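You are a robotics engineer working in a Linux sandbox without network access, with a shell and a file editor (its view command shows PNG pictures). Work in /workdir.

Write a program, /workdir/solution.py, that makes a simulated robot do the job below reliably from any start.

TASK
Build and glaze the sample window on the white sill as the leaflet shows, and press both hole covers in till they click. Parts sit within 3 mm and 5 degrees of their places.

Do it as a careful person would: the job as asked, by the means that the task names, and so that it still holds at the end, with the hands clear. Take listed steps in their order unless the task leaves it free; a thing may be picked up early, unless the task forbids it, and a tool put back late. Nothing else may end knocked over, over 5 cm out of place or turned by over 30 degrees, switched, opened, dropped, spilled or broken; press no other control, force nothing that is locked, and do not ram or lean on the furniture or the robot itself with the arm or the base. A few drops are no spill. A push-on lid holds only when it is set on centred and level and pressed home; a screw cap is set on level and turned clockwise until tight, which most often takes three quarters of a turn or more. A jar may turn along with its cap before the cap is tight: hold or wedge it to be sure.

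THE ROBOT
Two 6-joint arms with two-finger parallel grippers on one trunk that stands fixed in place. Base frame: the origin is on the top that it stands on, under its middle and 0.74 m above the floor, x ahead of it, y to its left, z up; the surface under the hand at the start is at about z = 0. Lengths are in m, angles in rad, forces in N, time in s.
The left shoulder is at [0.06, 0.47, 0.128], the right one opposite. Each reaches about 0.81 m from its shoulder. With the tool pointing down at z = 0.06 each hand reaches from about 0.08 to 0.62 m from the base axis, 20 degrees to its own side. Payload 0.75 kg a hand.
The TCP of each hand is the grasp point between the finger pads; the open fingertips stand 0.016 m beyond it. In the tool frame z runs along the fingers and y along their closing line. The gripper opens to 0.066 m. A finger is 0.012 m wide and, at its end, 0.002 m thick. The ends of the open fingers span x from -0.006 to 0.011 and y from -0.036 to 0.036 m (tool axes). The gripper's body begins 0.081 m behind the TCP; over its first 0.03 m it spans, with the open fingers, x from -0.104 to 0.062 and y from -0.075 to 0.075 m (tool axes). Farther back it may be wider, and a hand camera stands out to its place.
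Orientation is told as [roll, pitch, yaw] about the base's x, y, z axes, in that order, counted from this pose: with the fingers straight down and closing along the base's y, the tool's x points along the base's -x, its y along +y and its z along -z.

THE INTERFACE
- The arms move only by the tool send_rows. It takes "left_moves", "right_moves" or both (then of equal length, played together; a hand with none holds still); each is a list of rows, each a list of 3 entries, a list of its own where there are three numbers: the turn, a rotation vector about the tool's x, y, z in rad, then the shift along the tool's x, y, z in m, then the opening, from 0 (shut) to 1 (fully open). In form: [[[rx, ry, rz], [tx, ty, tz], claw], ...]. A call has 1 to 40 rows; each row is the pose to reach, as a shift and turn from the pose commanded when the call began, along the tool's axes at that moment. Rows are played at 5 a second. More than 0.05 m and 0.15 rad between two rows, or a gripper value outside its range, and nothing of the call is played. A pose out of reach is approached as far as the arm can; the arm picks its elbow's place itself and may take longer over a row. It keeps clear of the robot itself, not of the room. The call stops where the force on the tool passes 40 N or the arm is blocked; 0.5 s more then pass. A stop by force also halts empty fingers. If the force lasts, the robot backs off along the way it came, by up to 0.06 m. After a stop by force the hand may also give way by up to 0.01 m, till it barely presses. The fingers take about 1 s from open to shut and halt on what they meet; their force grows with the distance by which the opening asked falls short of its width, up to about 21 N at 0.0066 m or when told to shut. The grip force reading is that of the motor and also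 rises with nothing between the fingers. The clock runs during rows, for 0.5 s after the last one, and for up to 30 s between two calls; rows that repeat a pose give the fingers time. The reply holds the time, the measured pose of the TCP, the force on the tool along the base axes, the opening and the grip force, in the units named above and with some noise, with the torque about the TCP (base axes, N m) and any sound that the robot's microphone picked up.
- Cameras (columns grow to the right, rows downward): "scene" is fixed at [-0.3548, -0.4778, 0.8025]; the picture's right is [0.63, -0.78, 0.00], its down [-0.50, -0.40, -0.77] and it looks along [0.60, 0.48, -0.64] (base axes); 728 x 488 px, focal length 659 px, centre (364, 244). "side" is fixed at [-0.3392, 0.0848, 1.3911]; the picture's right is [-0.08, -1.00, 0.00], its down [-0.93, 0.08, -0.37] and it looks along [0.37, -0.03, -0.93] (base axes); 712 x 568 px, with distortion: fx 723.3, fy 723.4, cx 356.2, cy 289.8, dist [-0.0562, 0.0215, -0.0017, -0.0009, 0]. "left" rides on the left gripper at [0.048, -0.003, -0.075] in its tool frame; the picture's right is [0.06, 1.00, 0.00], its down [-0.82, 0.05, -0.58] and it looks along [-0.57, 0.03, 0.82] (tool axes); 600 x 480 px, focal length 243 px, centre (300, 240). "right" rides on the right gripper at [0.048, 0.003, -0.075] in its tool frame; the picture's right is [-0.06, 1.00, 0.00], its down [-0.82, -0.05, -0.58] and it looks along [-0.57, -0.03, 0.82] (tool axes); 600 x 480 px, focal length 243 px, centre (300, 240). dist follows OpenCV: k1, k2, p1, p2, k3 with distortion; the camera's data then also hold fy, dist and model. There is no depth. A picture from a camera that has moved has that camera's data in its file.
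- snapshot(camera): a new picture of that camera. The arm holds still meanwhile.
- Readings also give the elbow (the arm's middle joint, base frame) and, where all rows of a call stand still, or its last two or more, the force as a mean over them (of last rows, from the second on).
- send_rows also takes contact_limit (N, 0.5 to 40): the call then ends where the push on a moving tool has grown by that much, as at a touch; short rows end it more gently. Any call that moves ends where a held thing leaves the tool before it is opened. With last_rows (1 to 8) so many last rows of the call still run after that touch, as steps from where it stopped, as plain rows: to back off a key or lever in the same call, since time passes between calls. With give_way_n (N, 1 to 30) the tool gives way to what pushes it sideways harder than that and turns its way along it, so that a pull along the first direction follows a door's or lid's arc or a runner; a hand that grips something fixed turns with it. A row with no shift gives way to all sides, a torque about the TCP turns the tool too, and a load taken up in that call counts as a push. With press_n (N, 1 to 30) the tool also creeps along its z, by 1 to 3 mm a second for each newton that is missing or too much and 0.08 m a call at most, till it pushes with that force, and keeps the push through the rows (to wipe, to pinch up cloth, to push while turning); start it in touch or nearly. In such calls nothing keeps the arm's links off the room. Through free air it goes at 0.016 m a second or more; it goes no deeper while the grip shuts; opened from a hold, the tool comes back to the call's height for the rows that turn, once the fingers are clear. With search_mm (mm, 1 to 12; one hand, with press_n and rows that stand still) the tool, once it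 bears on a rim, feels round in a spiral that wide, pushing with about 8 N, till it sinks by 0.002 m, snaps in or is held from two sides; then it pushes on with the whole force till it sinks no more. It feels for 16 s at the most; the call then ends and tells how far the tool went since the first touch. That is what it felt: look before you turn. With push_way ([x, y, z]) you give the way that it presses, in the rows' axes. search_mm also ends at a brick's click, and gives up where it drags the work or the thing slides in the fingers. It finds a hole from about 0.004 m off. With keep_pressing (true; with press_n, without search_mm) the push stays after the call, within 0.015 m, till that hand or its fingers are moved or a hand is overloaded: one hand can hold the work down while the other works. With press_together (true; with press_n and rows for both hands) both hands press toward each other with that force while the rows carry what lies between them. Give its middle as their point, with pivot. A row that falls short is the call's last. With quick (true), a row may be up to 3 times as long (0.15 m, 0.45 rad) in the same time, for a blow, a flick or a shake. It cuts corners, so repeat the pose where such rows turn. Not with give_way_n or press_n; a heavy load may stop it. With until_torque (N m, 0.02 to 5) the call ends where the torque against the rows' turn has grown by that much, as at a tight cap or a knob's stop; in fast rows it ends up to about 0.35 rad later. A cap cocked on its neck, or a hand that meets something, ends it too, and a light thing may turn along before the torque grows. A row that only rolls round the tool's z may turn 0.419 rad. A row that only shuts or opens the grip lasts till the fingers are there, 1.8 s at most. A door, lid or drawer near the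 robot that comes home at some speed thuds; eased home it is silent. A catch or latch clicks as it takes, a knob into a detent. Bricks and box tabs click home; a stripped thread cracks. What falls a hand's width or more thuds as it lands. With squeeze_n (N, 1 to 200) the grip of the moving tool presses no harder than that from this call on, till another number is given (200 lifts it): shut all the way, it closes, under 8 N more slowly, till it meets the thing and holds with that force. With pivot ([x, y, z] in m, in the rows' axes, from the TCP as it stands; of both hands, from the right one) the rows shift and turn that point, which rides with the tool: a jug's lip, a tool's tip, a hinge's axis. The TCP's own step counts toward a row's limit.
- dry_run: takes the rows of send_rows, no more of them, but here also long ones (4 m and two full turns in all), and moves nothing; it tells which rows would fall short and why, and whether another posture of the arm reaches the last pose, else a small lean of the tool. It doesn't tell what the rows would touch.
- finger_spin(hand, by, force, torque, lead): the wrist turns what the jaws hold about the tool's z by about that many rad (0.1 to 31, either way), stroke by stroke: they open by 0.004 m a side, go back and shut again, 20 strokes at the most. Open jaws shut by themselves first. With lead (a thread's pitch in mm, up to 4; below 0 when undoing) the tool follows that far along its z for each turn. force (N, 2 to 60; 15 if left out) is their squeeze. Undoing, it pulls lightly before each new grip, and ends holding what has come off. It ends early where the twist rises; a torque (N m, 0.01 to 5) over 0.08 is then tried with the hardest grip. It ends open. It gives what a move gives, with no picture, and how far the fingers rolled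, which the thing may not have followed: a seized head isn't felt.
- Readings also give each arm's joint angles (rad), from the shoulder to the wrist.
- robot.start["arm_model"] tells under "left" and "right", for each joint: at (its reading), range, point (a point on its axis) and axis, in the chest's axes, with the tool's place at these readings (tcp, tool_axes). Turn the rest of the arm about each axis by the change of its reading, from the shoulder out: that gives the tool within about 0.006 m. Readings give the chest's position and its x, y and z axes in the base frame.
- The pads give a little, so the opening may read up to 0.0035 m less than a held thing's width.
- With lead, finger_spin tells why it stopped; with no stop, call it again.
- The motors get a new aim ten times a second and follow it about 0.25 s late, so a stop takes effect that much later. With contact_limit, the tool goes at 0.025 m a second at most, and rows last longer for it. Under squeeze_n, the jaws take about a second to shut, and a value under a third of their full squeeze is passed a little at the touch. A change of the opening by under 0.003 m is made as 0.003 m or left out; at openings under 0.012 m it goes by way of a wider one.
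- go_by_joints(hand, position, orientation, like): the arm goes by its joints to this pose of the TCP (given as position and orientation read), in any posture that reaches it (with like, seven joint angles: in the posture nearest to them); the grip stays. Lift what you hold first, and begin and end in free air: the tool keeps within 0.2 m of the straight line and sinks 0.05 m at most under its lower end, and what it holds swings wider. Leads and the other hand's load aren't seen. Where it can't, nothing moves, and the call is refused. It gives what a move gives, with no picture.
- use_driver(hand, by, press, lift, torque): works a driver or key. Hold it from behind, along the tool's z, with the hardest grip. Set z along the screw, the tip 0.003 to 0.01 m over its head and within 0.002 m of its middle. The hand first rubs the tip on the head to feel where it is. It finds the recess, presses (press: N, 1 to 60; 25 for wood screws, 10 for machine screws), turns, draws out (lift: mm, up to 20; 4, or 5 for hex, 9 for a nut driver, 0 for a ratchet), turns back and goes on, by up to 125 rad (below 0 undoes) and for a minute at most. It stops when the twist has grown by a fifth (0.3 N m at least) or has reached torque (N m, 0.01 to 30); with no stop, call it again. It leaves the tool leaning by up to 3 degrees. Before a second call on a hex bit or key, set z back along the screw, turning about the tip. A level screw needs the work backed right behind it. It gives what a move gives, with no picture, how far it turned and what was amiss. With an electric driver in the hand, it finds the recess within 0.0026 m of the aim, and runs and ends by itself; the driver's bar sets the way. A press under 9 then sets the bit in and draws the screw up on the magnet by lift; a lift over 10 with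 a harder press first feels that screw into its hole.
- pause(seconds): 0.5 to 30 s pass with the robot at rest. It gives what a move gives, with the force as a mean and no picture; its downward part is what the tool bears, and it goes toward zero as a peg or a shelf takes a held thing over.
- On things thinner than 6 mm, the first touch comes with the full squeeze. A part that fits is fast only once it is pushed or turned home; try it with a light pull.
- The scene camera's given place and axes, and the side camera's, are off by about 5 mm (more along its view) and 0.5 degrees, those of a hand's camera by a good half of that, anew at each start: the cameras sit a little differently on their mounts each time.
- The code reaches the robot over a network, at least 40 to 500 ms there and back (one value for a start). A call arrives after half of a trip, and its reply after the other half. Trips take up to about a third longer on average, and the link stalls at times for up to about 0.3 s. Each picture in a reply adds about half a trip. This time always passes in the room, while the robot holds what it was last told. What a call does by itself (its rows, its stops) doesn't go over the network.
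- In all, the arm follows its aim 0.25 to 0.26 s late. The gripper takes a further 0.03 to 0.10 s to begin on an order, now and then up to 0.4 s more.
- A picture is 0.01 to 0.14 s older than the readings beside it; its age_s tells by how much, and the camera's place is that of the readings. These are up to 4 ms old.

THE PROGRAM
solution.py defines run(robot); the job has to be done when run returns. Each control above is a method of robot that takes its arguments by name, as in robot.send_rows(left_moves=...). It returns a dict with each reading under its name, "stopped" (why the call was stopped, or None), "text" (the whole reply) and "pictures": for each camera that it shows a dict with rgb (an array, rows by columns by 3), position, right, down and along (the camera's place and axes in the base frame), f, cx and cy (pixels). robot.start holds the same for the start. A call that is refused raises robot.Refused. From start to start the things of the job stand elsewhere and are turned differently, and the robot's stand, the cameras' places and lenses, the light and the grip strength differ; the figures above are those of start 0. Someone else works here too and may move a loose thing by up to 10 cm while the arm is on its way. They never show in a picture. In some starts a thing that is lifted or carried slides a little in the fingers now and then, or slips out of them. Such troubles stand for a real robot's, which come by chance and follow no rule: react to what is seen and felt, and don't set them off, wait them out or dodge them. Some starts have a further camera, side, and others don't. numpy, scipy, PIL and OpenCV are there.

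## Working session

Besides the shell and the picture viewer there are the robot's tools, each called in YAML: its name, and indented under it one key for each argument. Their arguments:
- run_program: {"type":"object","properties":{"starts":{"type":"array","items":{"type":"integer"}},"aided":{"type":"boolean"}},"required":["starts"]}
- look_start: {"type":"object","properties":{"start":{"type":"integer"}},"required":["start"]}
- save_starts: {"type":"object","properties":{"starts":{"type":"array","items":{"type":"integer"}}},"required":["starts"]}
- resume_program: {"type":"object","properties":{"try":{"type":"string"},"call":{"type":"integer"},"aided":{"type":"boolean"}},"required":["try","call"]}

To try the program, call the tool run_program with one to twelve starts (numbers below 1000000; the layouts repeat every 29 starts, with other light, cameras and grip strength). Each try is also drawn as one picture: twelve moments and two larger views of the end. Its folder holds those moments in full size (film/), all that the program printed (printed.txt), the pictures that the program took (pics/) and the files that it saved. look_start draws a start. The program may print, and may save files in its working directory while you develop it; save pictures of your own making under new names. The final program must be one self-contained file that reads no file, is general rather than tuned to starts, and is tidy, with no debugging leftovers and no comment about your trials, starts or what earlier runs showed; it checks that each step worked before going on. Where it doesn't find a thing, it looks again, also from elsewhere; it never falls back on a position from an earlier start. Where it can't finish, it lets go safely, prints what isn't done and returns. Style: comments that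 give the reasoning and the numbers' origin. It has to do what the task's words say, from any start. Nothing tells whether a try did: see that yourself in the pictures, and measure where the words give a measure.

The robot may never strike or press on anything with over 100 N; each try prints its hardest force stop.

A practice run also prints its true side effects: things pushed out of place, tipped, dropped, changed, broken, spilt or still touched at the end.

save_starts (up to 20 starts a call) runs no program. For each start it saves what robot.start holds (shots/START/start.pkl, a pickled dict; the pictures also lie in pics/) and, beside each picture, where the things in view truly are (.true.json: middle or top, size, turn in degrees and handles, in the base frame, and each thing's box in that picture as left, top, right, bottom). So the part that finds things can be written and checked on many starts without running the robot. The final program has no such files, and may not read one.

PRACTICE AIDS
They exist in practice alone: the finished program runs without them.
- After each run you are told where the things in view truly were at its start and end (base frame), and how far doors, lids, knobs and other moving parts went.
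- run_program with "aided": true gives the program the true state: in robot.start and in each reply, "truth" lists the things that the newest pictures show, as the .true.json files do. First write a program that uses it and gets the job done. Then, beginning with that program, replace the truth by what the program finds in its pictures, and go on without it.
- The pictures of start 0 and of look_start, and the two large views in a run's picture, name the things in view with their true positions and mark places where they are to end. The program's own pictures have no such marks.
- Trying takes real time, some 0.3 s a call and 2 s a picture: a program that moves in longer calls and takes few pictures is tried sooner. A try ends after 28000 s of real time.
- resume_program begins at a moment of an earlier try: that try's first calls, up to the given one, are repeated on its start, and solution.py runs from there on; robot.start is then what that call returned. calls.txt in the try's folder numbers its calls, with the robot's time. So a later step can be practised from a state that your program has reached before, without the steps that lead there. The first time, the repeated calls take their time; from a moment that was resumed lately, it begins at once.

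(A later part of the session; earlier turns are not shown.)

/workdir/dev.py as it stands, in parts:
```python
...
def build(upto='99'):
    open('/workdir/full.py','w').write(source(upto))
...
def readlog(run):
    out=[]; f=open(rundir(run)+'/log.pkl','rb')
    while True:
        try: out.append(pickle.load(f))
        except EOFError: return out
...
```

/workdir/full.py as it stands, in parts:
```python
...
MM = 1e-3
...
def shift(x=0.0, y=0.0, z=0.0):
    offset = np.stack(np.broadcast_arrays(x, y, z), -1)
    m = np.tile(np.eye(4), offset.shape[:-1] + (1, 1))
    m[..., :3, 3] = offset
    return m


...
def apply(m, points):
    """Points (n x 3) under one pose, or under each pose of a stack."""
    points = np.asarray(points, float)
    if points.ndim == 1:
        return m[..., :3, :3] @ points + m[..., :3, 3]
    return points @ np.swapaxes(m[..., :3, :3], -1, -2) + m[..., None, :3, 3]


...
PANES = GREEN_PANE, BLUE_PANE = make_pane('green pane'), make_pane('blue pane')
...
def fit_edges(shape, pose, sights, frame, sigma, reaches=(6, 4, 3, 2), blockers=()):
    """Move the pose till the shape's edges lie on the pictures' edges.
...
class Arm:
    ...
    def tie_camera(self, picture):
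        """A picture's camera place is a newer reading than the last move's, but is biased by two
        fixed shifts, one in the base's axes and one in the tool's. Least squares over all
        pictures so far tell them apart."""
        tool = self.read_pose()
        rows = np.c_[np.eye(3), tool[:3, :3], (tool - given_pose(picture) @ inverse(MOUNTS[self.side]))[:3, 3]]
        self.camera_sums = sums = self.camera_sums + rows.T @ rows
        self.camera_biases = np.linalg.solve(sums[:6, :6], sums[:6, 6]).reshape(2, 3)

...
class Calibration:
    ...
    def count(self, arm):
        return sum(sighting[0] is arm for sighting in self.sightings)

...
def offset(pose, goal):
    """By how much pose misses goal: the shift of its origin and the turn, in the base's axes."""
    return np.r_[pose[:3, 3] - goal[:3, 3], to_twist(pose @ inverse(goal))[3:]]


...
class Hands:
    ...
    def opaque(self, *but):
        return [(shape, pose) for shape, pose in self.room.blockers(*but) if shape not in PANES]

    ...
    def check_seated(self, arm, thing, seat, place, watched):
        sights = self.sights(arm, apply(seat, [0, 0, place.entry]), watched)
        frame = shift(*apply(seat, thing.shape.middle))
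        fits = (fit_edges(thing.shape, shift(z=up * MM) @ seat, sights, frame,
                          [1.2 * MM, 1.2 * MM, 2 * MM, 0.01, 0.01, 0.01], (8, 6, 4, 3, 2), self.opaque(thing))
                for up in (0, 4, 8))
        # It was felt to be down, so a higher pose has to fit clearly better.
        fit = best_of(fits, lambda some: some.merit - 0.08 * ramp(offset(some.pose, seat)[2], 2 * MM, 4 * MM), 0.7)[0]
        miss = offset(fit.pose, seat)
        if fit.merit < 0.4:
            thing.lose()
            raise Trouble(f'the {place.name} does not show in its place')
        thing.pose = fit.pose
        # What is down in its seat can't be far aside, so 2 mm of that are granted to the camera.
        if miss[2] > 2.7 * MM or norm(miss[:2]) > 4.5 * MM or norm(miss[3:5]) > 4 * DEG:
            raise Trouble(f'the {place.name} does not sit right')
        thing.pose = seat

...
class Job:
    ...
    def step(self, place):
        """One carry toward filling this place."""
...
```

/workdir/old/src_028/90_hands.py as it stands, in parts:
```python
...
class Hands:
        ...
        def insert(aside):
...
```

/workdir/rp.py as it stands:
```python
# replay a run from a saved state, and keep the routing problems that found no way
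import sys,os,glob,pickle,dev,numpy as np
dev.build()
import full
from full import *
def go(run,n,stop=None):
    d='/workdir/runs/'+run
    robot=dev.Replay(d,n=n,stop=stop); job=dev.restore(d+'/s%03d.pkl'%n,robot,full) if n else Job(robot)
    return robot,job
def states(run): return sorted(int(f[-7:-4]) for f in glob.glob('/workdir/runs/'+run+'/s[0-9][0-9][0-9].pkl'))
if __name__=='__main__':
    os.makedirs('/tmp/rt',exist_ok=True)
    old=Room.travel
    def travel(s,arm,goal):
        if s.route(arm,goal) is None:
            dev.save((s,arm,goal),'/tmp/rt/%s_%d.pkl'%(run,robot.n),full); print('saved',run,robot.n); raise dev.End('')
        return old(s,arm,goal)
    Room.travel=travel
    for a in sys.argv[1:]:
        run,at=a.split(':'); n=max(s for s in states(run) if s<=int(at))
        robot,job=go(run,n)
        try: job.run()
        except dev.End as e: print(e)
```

View /workdir/v/a.png

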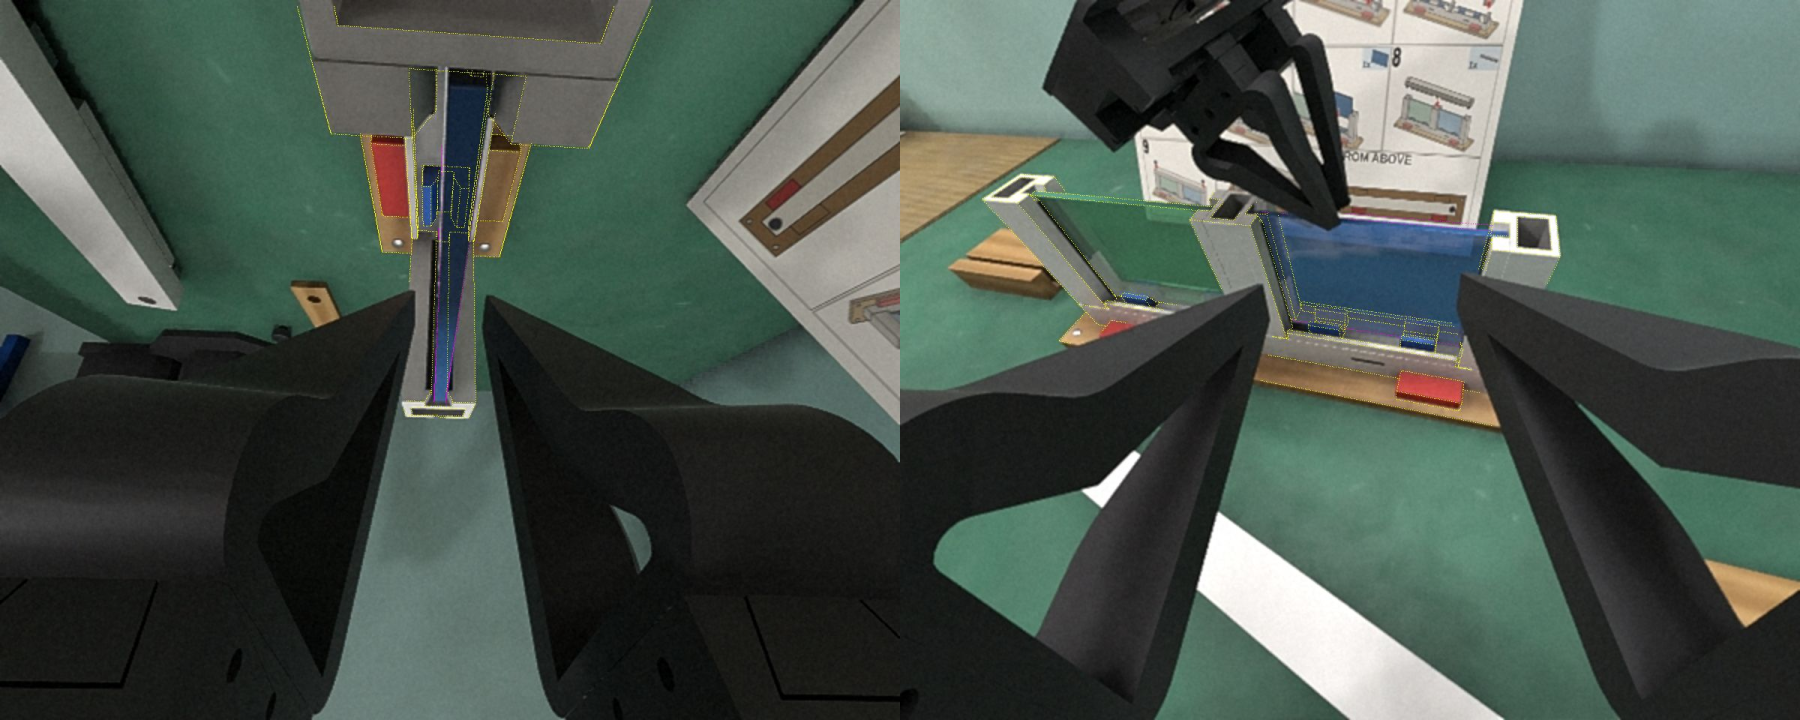

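```bash
cd /workdir && cat > mk3.py <<'EOF'
# merits of the competing fits in check_seated for panes, on the logged runs
import sys,glob,re,dev,numpy as np,pickle,os
from multiprocessing import Pool
import full
from full import *
import rp
def patch(job,run):
    L=dev.readlog('/workdir/runs/'+run)
    for a in job.room.arms:
        if not hasattr(a,'camera_biases'):
            a.camera_biases=np.array([a.camera_bias[:3,3],np.zeros(3)]); a.tie_camera=lambda p:None
def one(a):
    run,n=a; out=[]
    try: robot,job=rp.go(run,n)
    except Exception as e: return []
    place=next((p for p in job.places if not p.thing),None)
    if place is None or place.shape not in PANES: return []
    patch(job,run)
    def cs(s,arm,thing,seat,place,watched):
        sights=s.sights(arm,apply(seat,[0,0,place.entry]),watched); frame=shift(*apply(seat,thing.shape.middle))
        fs=[fit_edges(thing.shape,shift(z=up*MM)@seat,sights,frame,[1.2*MM,1.2*MM,2*MM,.01,.01,.01],(8,6,4,3,2),s.opaque(thing)) for up in(0,4,8)]
        f0=fit_edges(thing.shape,seat,sights,frame,[1.2*MM,1.2*MM,1*MM,.01,.01,.01],(3,2,2),s.opaque(thing))
        tz=[t['centre'][2] for t in robot.truth or [] if getattr(full,dev.NAMES.get(t['name'],'STAND')) is thing.shape]
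        out.append('%s %s %s | near %.2f z%.1f | true %s'%(run,thing.shape.name[:5],' '.join('%.2f z%.1f'%(f.merit,offset(f.pose,seat)[2]*1e3) for f in fs),f0.merit,offset(f0.pose,seat)[2]*1e3,tz))
        raise dev.End('')
    Hands.check_seated=cs
    try: job.step(place)
    except BaseException as e:
        if not out and str(e): out.append('%s %d: %s'%(run,n,str(e)[:60]))
    return out
if __name__=='__main__':
    jobs=[]
    for d in sorted(glob.glob('/workdir/runs/05[034]_*/spy.txt')+glob.glob('/workdir/runs/04[0-2]_*/spy.txt')):
        run=d.split('/')[-2]; S=rp.states(run)
        for l in open(d):
            m=re.match(r'(\d+) PLAN (green|blue) pane.*direct',l)
            if m and S: jobs.append((run,max(s for s in S if s<=int(m[1]))))
    print(len(jobs))
    with Pool(os.cpu_count()) as p:
        for o in p.imap(one,jobs):
            for l in o: print(l,flush=True)
EOF
nproc; timeout 560 python mk3.py 2>&1 | cut -c1-140
```

```text
2
104
040_start101 green 0.74 z0.5 0.74 z0.6 0.56 z7.7 | near 0.74 z0.5 | true [0.092]
040_start101 blue  0.76 z-0.3 0.62 z3.6 0.55 z8.5 | near 0.76 z-0.2 | true [0.092]
040_start102 green 0.75 z0.3 0.71 z2.5 0.56 z6.7 | near 0.76 z0.3 | true [0.092]
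040_start102 blue  0.83 z-0.3 0.78 z3.6 0.54 z7.8 | near 0.83 z-0.3 | true [0.092]
040_start103 green 0.81 z0.2 0.69 z4.4 0.68 z4.5 | near 0.81 z0.3 | true [0.092]
040_start103 blue  0.77 z0.1 0.58 z3.6 0.61 z8.2 | near 0.78 z0.1 | true [0.092]
040_start104 green 0.65 z0.1 0.58 z3.0 0.47 z5.9 | near 0.68 z0.2 | true [0.092]
040_start104 blue  0.67 z0.1 0.59 z2.8 0.58 z2.9 | near 0.67 z0.0 | true [0.092]
040_start105 green 0.77 z-0.5 0.63 z5.5 0.63 z5.6 | near 0.79 z-0.1 | true [0.092]
040_start105 409: diverged at 421: send_rows ['right_moves'] for send_rows ['l
040_start106 green 0.79 z0.3 0.72 z2.3 0.56 z6.7 | near 0.76 z0.3 | true [0.092]
040_start106 blue  0.77 z0.0 0.67 z2.2 0.50 z5.6 | near 0.79 z0.0 | true [0.092]
040_start107 green 0.71 z0.2 0.52 z2.0 0.44 z8.4 | near 0.71 z0.3 | true [0.092]
040_start107 blue  0.71 z0.1 0.67 z3.8 0.50 z4.6 | near 0.72 z0.0 | true [0.092]
040_start108 green 0.72 z0.6 0.68 z7.1 0.67 z7.2 | near 0.73 z0.7 | true [0.092]
040_start108 blue  0.71 z0.5 0.63 z4.2 0.50 z9.1 | near 0.70 z0.4 | true [0.092]
040_start109 green 0.67 z0.5 0.66 z1.0 0.55 z5.7 | near 0.72 z0.3 | true [0.092]
040_start109 blue  0.71 z0.2 0.66 z3.7 0.50 z8.1 | near 0.71 z0.2 | true [0.092]
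040_start36 green 0.76 z0.3 0.76 z0.4 0.62 z5.6 | near 0.77 z0.2 | true [0.092]
040_start36 blue  0.75 z0.1 0.56 z4.0 0.46 z11.1 | near 0.75 z0.0 | true [0.092]
040_start38 438: diverged at 450: snapshot ['camera'] for send_rows ['right_m
040_start38 blue  0.80 z0.1 0.66 z3.1 0.57 z6.8 | near 0.80 z0.1 | true [0.092]
040_start43 green 0.73 z0.3 0.73 z0.4 0.57 z6.9 | near 0.73 z0.4 | true [0.092]
040_start43 blue  0.78 z-0.0 0.65 z4.1 0.60 z7.8 | near 0.79 z0.2 | true [0.092]
041_start110 green 0.72 z0.5 0.70 z0.6 0.46 z7.8 | near 0.72 z0.3 | true [0.092]
041_start110 blue  0.80 z1.2 0.66 z1.8 0.56 z5.7 | near 0.84 z-0.0 | true [0.092]
041_start111 green 0.64 z0.1 0.63 z3.0 0.48 z8.2 | near 0.63 z0.1 | true [0.092]
041_start111 blue  0.65 z2.4 0.63 z2.5 0.49 z4.9 | near 0.73 z0.0 | true [0.092]
041_start112 green 0.78 z-0.2 0.62 z3.9 0.61 z4.0 | near 0.67 z0.3 | true [0.092]
041_start112 blue  0.72 z-0.2 0.64 z3.4 0.47 z9.1 | near 0.73 z-0.2 | true [0.092]
041_start113 green 0.64 z0.9 0.63 z1.1 0.51 z7.4 | near 0.68 z0.2 | true [0.092]
041_start113 blue  0.74 z0.4 0.70 z4.1 0.56 z6.4 | near 0.73 z0.2 | true [0.092]
041_start114 green 0.64 z0.1 0.54 z4.0 0.44 z8.2 | near 0.65 z0.1 | true [0.092]
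041_start114 blue  0.47 z2.1 0.65 z3.7 0.56 z4.3 | near 0.70 z-0.2 | true [0.092]
041_start114 blue  0.81 z0.2 0.67 z5.7 0.68 z5.7 | near 0.82 z0.1 | true [0.092]
041_start115 green 0.68 z0.0 0.56 z5.4 0.56 z5.5 | near 0.69 z-0.0 | true [0.092]
041_start115 461: the blue pane does not show in the hand as it should
041_start115 blue  0.77 z0.4 0.63 z4.4 0.62 z4.4 | near 0.78 z0.3 | true [0.092]
041_start116 green 0.74 z-0.0 0.73 z0.1 0.53 z8.5 | near 0.77 z0.1 | true [0.092]
041_start116 blue  0.72 z-0.3 0.57 z4.8 0.57 z7.3 | near 0.70 z-0.2 | true [0.092]
041_start117 green 0.81 z0.3 0.46 z4.6 0.54 z7.3 | near 0.82 z0.3 | true [0.092]
041_start117 blue  0.76 z0.2 0.75 z0.4 0.50 z7.1 | near 0.76 z0.2 | true [0.092]
041_start118 green 0.70 z1.0 0.72 z1.1 0.57 z7.1 | near 0.75 z0.4 | true [0.092]
041_start118 blue  0.71 z-0.3 0.58 z0.7 0.58 z3.6 | near 0.71 z-0.3 | true [0.092]
041_start119 green 0.84 z0.5 0.84 z0.5 0.54 z6.1 | near 0.84 z0.5 | true [0.092]
041_start119 blue  0.69 z-0.0 0.61 z2.3 0.50 z5.5 | near 0.74 z-0.1 | true [0.092]
041_start120 green 0.68 z0.2 0.66 z0.4 0.50 z7.4 | near 0.68 z0.1 | true [0.092]
041_start120 blue  0.70 z0.0 0.59 z3.7 0.50 z9.4 | near 0.70 z0.0 | true [0.092]
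041_start121 green 0.76 z0.3 0.70 z2.7 0.62 z8.0 | near 0.75 z0.3 | true [0.092]
041_start121 383: the blue pane has shifted too far in the fingers
041_start121 blue  0.69 z0.6 0.69 z0.6 0.52 z7.3 | near 0.69 z0.6 | true [0.092]
042_start115 green 0.69 z0.0 0.63 z2.9 0.51 z8.2 | near 0.69 z0.1 | true [0.092]
042_start115 blue  0.72 z-0.3 0.58 z2.5 0.49 z8.4 | near 0.76 z0.2 | true [0.092]
042_start122 green 0.76 z0.2 0.76 z0.2 0.54 z6.2 | near 0.77 z0.2 | true [0.092]
042_start122 blue  0.71 z0.1 0.73 z3.8 0.57 z7.8 | near 0.74 z0.2 | true [0.092]
042_start123 green 0.78 z0.1 0.69 z2.4 0.52 z7.8 | near 0.78 z0.1 | true [0.092]
042_start123 blue  0.78 z0.0 0.64 z3.8 0.59 z4.2 | near 0.78 z0.0 | true [0.092]
042_start124 green 0.78 z0.2 0.79 z0.2 0.46 z8.9 | near 0.79 z0.2 | true [0.092]
042_start124 blue  0.80 z-0.3 0.63 z3.5 0.49 z9.9 | near 0.80 z-0.2 | true [0.092]
042_start125 green 0.67 z-0.2 0.62 z3.7 0.58 z3.9 | near 0.67 z-0.2 | true [0.092]
042_start125 blue  0.68 z-0.1 0.67 z2.4 0.47 z6.2 | near 0.68 z-0.2 | true [0.092]
042_start126 green 0.71 z0.0 0.64 z2.4 0.52 z7.1 | near 0.72 z-0.0 | true [0.092]
042_start126 blue  0.75 z-0.5 0.73 z3.3 0.45 z7.1 | near 0.75 z-0.4 | true [0.092]
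042_start127 green 0.79 z0.5 0.79 z0.6 0.62 z6.1 | near 0.80 z0.6 | true [0.092]
042_start127 blue  0.82 z0.3 0.64 z1.8 0.67 z3.2 | near 0.82 z0.3 | true [0.092]
042_start128 green 0.72 z1.3 0.71 z6.8 0.71 z6.9 | near 0.72 z0.8 | true [0.092]
042_start128 blue  0.73 z0.5 0.72 z0.5 0.58 z6.8 | near 0.72 z0.6 | true [0.092]
042_start129 green 0.72 z0.5 0.63 z3.5 0.63 z3.7 | near 0.72 z0.5 | true [0.092]
042_start129 blue  0.73 z-0.0 0.65 z3.6 0.60 z8.2 | near 0.74 z0.0 | true [0.092]
042_start130 green 0.69 z0.3 0.68 z0.4 0.50 z6.7 | near 0.68 z0.2 | true [0.092]
042_start130 blue  0.79 z0.1 0.61 z3.8 0.47 z8.0 | near 0.79 z0.1 | true [0.092]
042_start131 green 0.64 z0.4 0.66 z1.2 0.58 z6.2 | near 0.70 z0.2 | true [0.092]
042_start131 blue  0.80 z-0.0 0.71 z4.2 0.60 z8.9 | near 0.80 z-0.0 | true [0.092]
042_start132 green 0.65 z0.6 0.60 z4.4 0.59 z4.4 | near 0.67 z0.6 | true [0.092]
042_start132 blue  0.71 z-0.6 0.59 z1.7 0.49 z10.8 | near 0.69 z-0.5 | true [0.092]
050_start145 354: diverged at 366: send_rows ['right_moves'] for send_rows ['l
050_start146 498: diverged at 509: send_rows ['right_moves'] for send_rows ['l
050_start146 green 0.69 z0.8 0.70 z0.9 0.47 z7.2 | near 0.82 z0.3 | true [0.092]
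050_start146 blue  0.84 z0.1 0.68 z3.7 0.52 z8.7 | near 0.83 z0.1 | true [0.092]
050_start147 314: diverged at 326: send_rows ['right_moves'] for send_rows ['l
050_start147 green 0.71 z0.2 0.62 z3.3 0.43 z4.9 | near 0.72 z0.3 | true [0.092]
050_start147 391: the blue pane is not where it was
050_start147 blue  0.70 z-0.0 0.67 z0.2 0.54 z3.8 | near 0.70 z-0.0 | true [0.092]
050_start148 404: diverged at 416: send_rows ['right_moves'] for send_rows ['l
050_start148 green 0.72 z0.3 0.65 z2.5 0.51 z7.9 | near 0.73 z0.3 | true [0.092]
050_start148 blue  0.78 z-0.3 0.67 z2.2 0.47 z8.9 | near 0.77 z-0.2 | true [0.092]
050_start149 490: diverged at 501: send_rows ['right_moves'] for send_rows ['l
050_start149 green 0.77 z0.2 0.61 z2.3 0.54 z8.4 | near 0.77 z0.2 | true [0.092]
050_start149 blue  0.83 z0.1 0.68 z3.9 0.57 z9.0 | near 0.84 z0.1 | true [0.092]
050_start150 363: diverged at 375: send_rows ['right_moves'] for send_rows ['l
050_start150 green 0.81 z0.4 0.78 z2.7 0.58 z6.9 | near 0.83 z0.4 | true [0.092]
050_start150 blue  0.81 z-0.3 0.72 z3.7 0.59 z8.3 | near 0.78 z-0.2 | true [0.092]
053_start2082 green 0.74 z0.4 0.55 z1.7 0.48 z7.3 | near 0.75 z0.4 | true [0.092]
053_start2082 blue  0.60 z3.9 0.67 z3.7 0.52 z8.5 | near 0.71 z0.5 | true [0.092]
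053_start2082 blue  0.71 z0.4 0.71 z2.7 0.49 z8.4 | near 0.69 z0.3 | true [0.092]
053_start2087 green 0.75 z0.3 0.68 z3.1 0.53 z8.9 | near 0.73 z0.3 | true [0.092]
053_start2087 blue  0.76 z0.0 0.72 z3.0 0.56 z6.0 | near 0.77 z0.0 | true [0.092]
054_start146 green 0.79 z0.1 0.64 z4.3 0.64 z4.3 | near 0.79 z0.1 | true [0.092]
054_start146 blue  0.80 z0.1 0.67 z3.7 0.52 z8.7 | near 0.80 z0.1 | true [0.092]
054_start2082 green 0.77 z0.4 0.55 z1.7 0.51 z7.3 | near 0.79 z0.4 | true [0.092]
054_start2082 blue  0.72 z2.9 0.72 z3.3 0.61 z6.3 | near 0.71 z0.4 | true [0.092]
054_start2082 blue  0.67 z0.4 0.65 z2.4 0.43 z6.3 | near 0.74 z0.2 | true [0.092]
054_start2087 green 0.71 z0.2 0.58 z3.0 0.51 z8.1 | near 0.76 z0.2 | true [0.092]
054_start2087 blue  0.71 z-0.1 0.47 z3.8 0.57 z6.7 | near 0.72 z-0.1 | true [0.092]
```

```bash
cd /workdir && python - <<'EOF'
def rep(f,a,b):
    s=open(f).read(); assert s.count(a)==1,(f,a,s.count(a)); open(f,'w').write(s.replace(a,b))
H='src/90_hands.py'
rep(H,'''        fits = (fit_edges(thing.shape, shift(z=up * MM) @ seat, sights, frame,
                          [1.2 * MM, 1.2 * MM, 2 * MM, 0.01, 0.01, 0.01], (8, 6, 4, 3, 2), self.opaque(thing))
                for up in (0, 4, 8))
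''','''        searches = [(up, (8, 6, 4, 3, 2)) for up in (0, 4, 8)]
        if thing.shape in PANES:    # their edges are faint: a wide search may take the background's
            searches.insert(0, (0, (3, 2, 2)))
        fits = (fit_edges(thing.shape, shift(z=up * MM) @ seat, sights, frame,
                          [1.2 * MM, 1.2 * MM, 2 * MM, 0.01, 0.01, 0.01], reaches, self.opaque(thing))
                for up, reaches in searches)
''')
EOF
python -c "import dev; dev.build()"
sed -e 's/1.2\*MM,1.2\*MM,1\*MM/1.2*MM,1.2*MM,2*MM/' -e "s#glob.glob('/workdir/runs/05\[034\]_\*/spy.txt')+glob.glob('/workdir/runs/04\[0-2\]_\*/spy.txt')#glob.glob('/workdir/runs/05[34]_*2082/spy.txt')+glob.glob('/workdir/runs/041_start11[0148]/spy.txt')+glob.glob('/workdir/runs/042_start12[28]/spy.txt')#" mk3.py > mk4.py; timeout 560 python mk4.py 2>&1 | cut -c1-140; python -m pyflakes full.py 2>&1 | head; awk 'length>120' full.py | wc -l; diff old/solution_052.py full.py
```

```text
19
041_start110 green 0.72 z0.5 0.70 z0.6 0.46 z7.8 | near 0.72 z0.3 | true [0.092]
041_start110 blue  0.80 z1.2 0.66 z1.8 0.56 z5.7 | near 0.84 z-0.0 | true [0.092]
041_start111 green 0.64 z0.1 0.63 z3.0 0.48 z8.2 | near 0.63 z0.1 | true [0.092]
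041_start111 blue  0.65 z2.4 0.63 z2.5 0.49 z4.9 | near 0.73 z0.0 | true [0.092]
041_start114 green 0.64 z0.1 0.54 z4.0 0.44 z8.2 | near 0.65 z0.1 | true [0.092]
041_start114 blue  0.47 z2.1 0.65 z3.7 0.56 z4.3 | near 0.70 z-0.2 | true [0.092]
041_start114 blue  0.81 z0.2 0.67 z5.7 0.68 z5.7 | near 0.82 z0.1 | true [0.092]
041_start118 green 0.70 z1.0 0.72 z1.1 0.57 z7.1 | near 0.74 z0.4 | true [0.092]
041_start118 blue  0.71 z-0.3 0.58 z0.7 0.58 z3.6 | near 0.70 z-0.3 | true [0.092]
042_start122 green 0.76 z0.2 0.76 z0.2 0.54 z6.2 | near 0.77 z0.2 | true [0.092]
042_start122 blue  0.71 z0.1 0.73 z3.8 0.57 z7.8 | near 0.73 z0.2 | true [0.092]
042_start128 green 0.72 z1.3 0.71 z6.8 0.71 z6.9 | near 0.73 z1.0 | true [0.092]
042_start128 blue  0.73 z0.5 0.72 z0.5 0.58 z6.8 | near 0.73 z0.7 | true [0.092]
053_start2082 green 0.74 z0.4 0.55 z1.7 0.48 z7.3 | near 0.75 z0.4 | true [0.092]
053_start2082 blue  0.60 z3.9 0.67 z3.7 0.52 z8.5 | near 0.70 z0.5 | true [0.092]
053_start2082 blue  0.71 z0.4 0.71 z2.7 0.49 z8.4 | near 0.69 z0.3 | true [0.092]
054_start2082 green 0.77 z0.4 0.55 z1.7 0.51 z7.3 | near 0.79 z0.4 | true [0.092]
054_start2082 blue  0.72 z2.9 0.72 z3.3 0.61 z6.3 | near 0.71 z0.4 | true [0.092]
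054_start2082 blue  0.67 z0.4 0.65 z2.4 0.43 z6.3 | near 0.74 z0.2 | true [0.092]
python3.13: No module named pyflakes
0
769,771c769,770
<         # A picture's camera place differs from the tool's reading by a fixed shift.
<         seen = given_pose(start['pictures'][side]) @ inverse(MOUNTS[side])
<         self.camera_bias = shift(*(self.read_pose() - seen)[:3, 3])
---
>         self.camera_sums = np.eye(7) / 25       # the biases are about five times a reading's scatter
>         self.tie_camera(start['pictures'][side])
800a800,808
>     def tie_camera(self, picture):
>         """A picture's camera place is a newer reading than the last move's, but is biased by two
>         fixed shifts, one in the base's axes and one in the tool's. Least squares over all
>         pictures so far tell them apart."""
>         tool = self.read_pose()
>         rows = np.c_[np.eye(3), tool[:3, :3], (tool - given_pose(picture) @ inverse(MOUNTS[self.side]))[:3, 3]]
>         self.camera_sums = sums = self.camera_sums + rows.T @ rows
>         self.camera_biases = np.linalg.solve(sums[:6, :6], sums[:6, 6]).reshape(2, 3)
> 
802,803c810,812
<         q = solve_joints(self.shoulder, self.camera_bias @ camera @ inverse(MOUNTS[self.side]))
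<         return self.read_joints() if np.isnan(q).any() else q
---
>         in_base, in_tool = shift(*self.camera_biases.T)
>         q = solve_joints(self.shoulder, in_base @ camera @ inverse(MOUNTS[self.side]) @ in_tool)
>         return np.where(np.isnan(q).any(-1, keepdims=True), self.read_joints(), q)
820c829,831
<         return View(self.link.call('snapshot', camera=self.side)['pictures'][self.side], self)
---
>         picture = self.link.call('snapshot', camera=self.side)['pictures'][self.side]
>         self.tie_camera(picture)
>         return View(picture, self)
1018c1029
<             self.last_seen, self.pose = self.middle(), None
---
>             self.last_seen, self.pose, self.clearness = self.middle(), None, 0.0
1284c1295
<         self.sightings = []         # arm, read joints, the sill's pose in the camera, weights
---
>         self.sightings = []         # arm, its camera's given pose, the sill's pose in the camera, weights
1317c1328
<         self.sightings.append((arm, view.joints, inverse(camera) @ fit.pose,
---
>         self.sightings.append((arm, view.given, inverse(camera) @ fit.pose,
1332,1333c1343,1345
<                 joints, seen, weights = map(np.array, zip(*own))
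<                 cameras = forward(arm.shoulder, joints + offsets) @ fingers.pose @ from_twist(twist)
---
>                 given, seen, weights = map(np.array, zip(*own))
>                 tools = forward(arm.shoulder, arm.joints_for_camera(given) + offsets)
>                 cameras = tools @ fingers.pose @ from_twist(twist)
2235a2248,2249
>         # A wrong fit of a stile settles on its outline or on its bore, whose middles lie 4 mm apart.
>         pivots = [shape.middle, shape.middle * Z] if shape is STILE else [shape.middle]
2238c2252
<                   for start in pose @ shift(*shape.middle) @ turns @ shift(*-shape.middle)]
---
>                   for pivot in pivots for start in pose @ shift(*pivot) @ turns @ shift(*-pivot)]
2243,2244c2257,2260
<         # than that one even where the second groove hardly shows against something white.
<         (who, fit), worth = best_of(fits, lambda pair: pair[1].worth * (1 if pair[0] is thing else 1.15))
---
>         # than that one even where the second groove hardly shows against something white. A post
>         # takes the mullion's name only from one that looked less like it.
>         (who, fit), worth = best_of(fits, lambda pair: pair[1].worth * (
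>             1 if pair[0] is thing else 1.15 * (pair[1].merit > pair[0].clearness)))
2249c2265
<         thing.pose, who.pose = who.pose, fit.pose
---
>         thing.pose, who.pose, who.clearness = who.pose, fit.pose, fit.merit
2433a2450,2452
>         searches = [(up, (8, 6, 4, 3, 2)) for up in (0, 4, 8)]
>         if thing.shape in PANES:    # their edges are faint: a wide search may take the background's
>             searches.insert(0, (0, (3, 2, 2)))
2435,2436c2454,2455
<                           [1.2 * MM, 1.2 * MM, 2 * MM, 0.01, 0.01, 0.01], (8, 6, 4, 3, 2), self.opaque(thing))
<                 for up in (0, 4, 8))
---
>                           [1.2 * MM, 1.2 * MM, 2 * MM, 0.01, 0.01, 0.01], reaches, self.opaque(thing))
>                 for up, reaches in searches)
```

```bash
cd /workdir && cp full.py solution.py && cp full.py old/solution_055.py && rm -rf old/src_055 && cp -r src old/src_055 && grep -nE "open\(|pickle|truth|import dev" solution.py; wc -l solution.py; df -h /workdir | tail -1
```

```text
2619 solution.py
/dev/vda        252G   25G   57G  31% /
```

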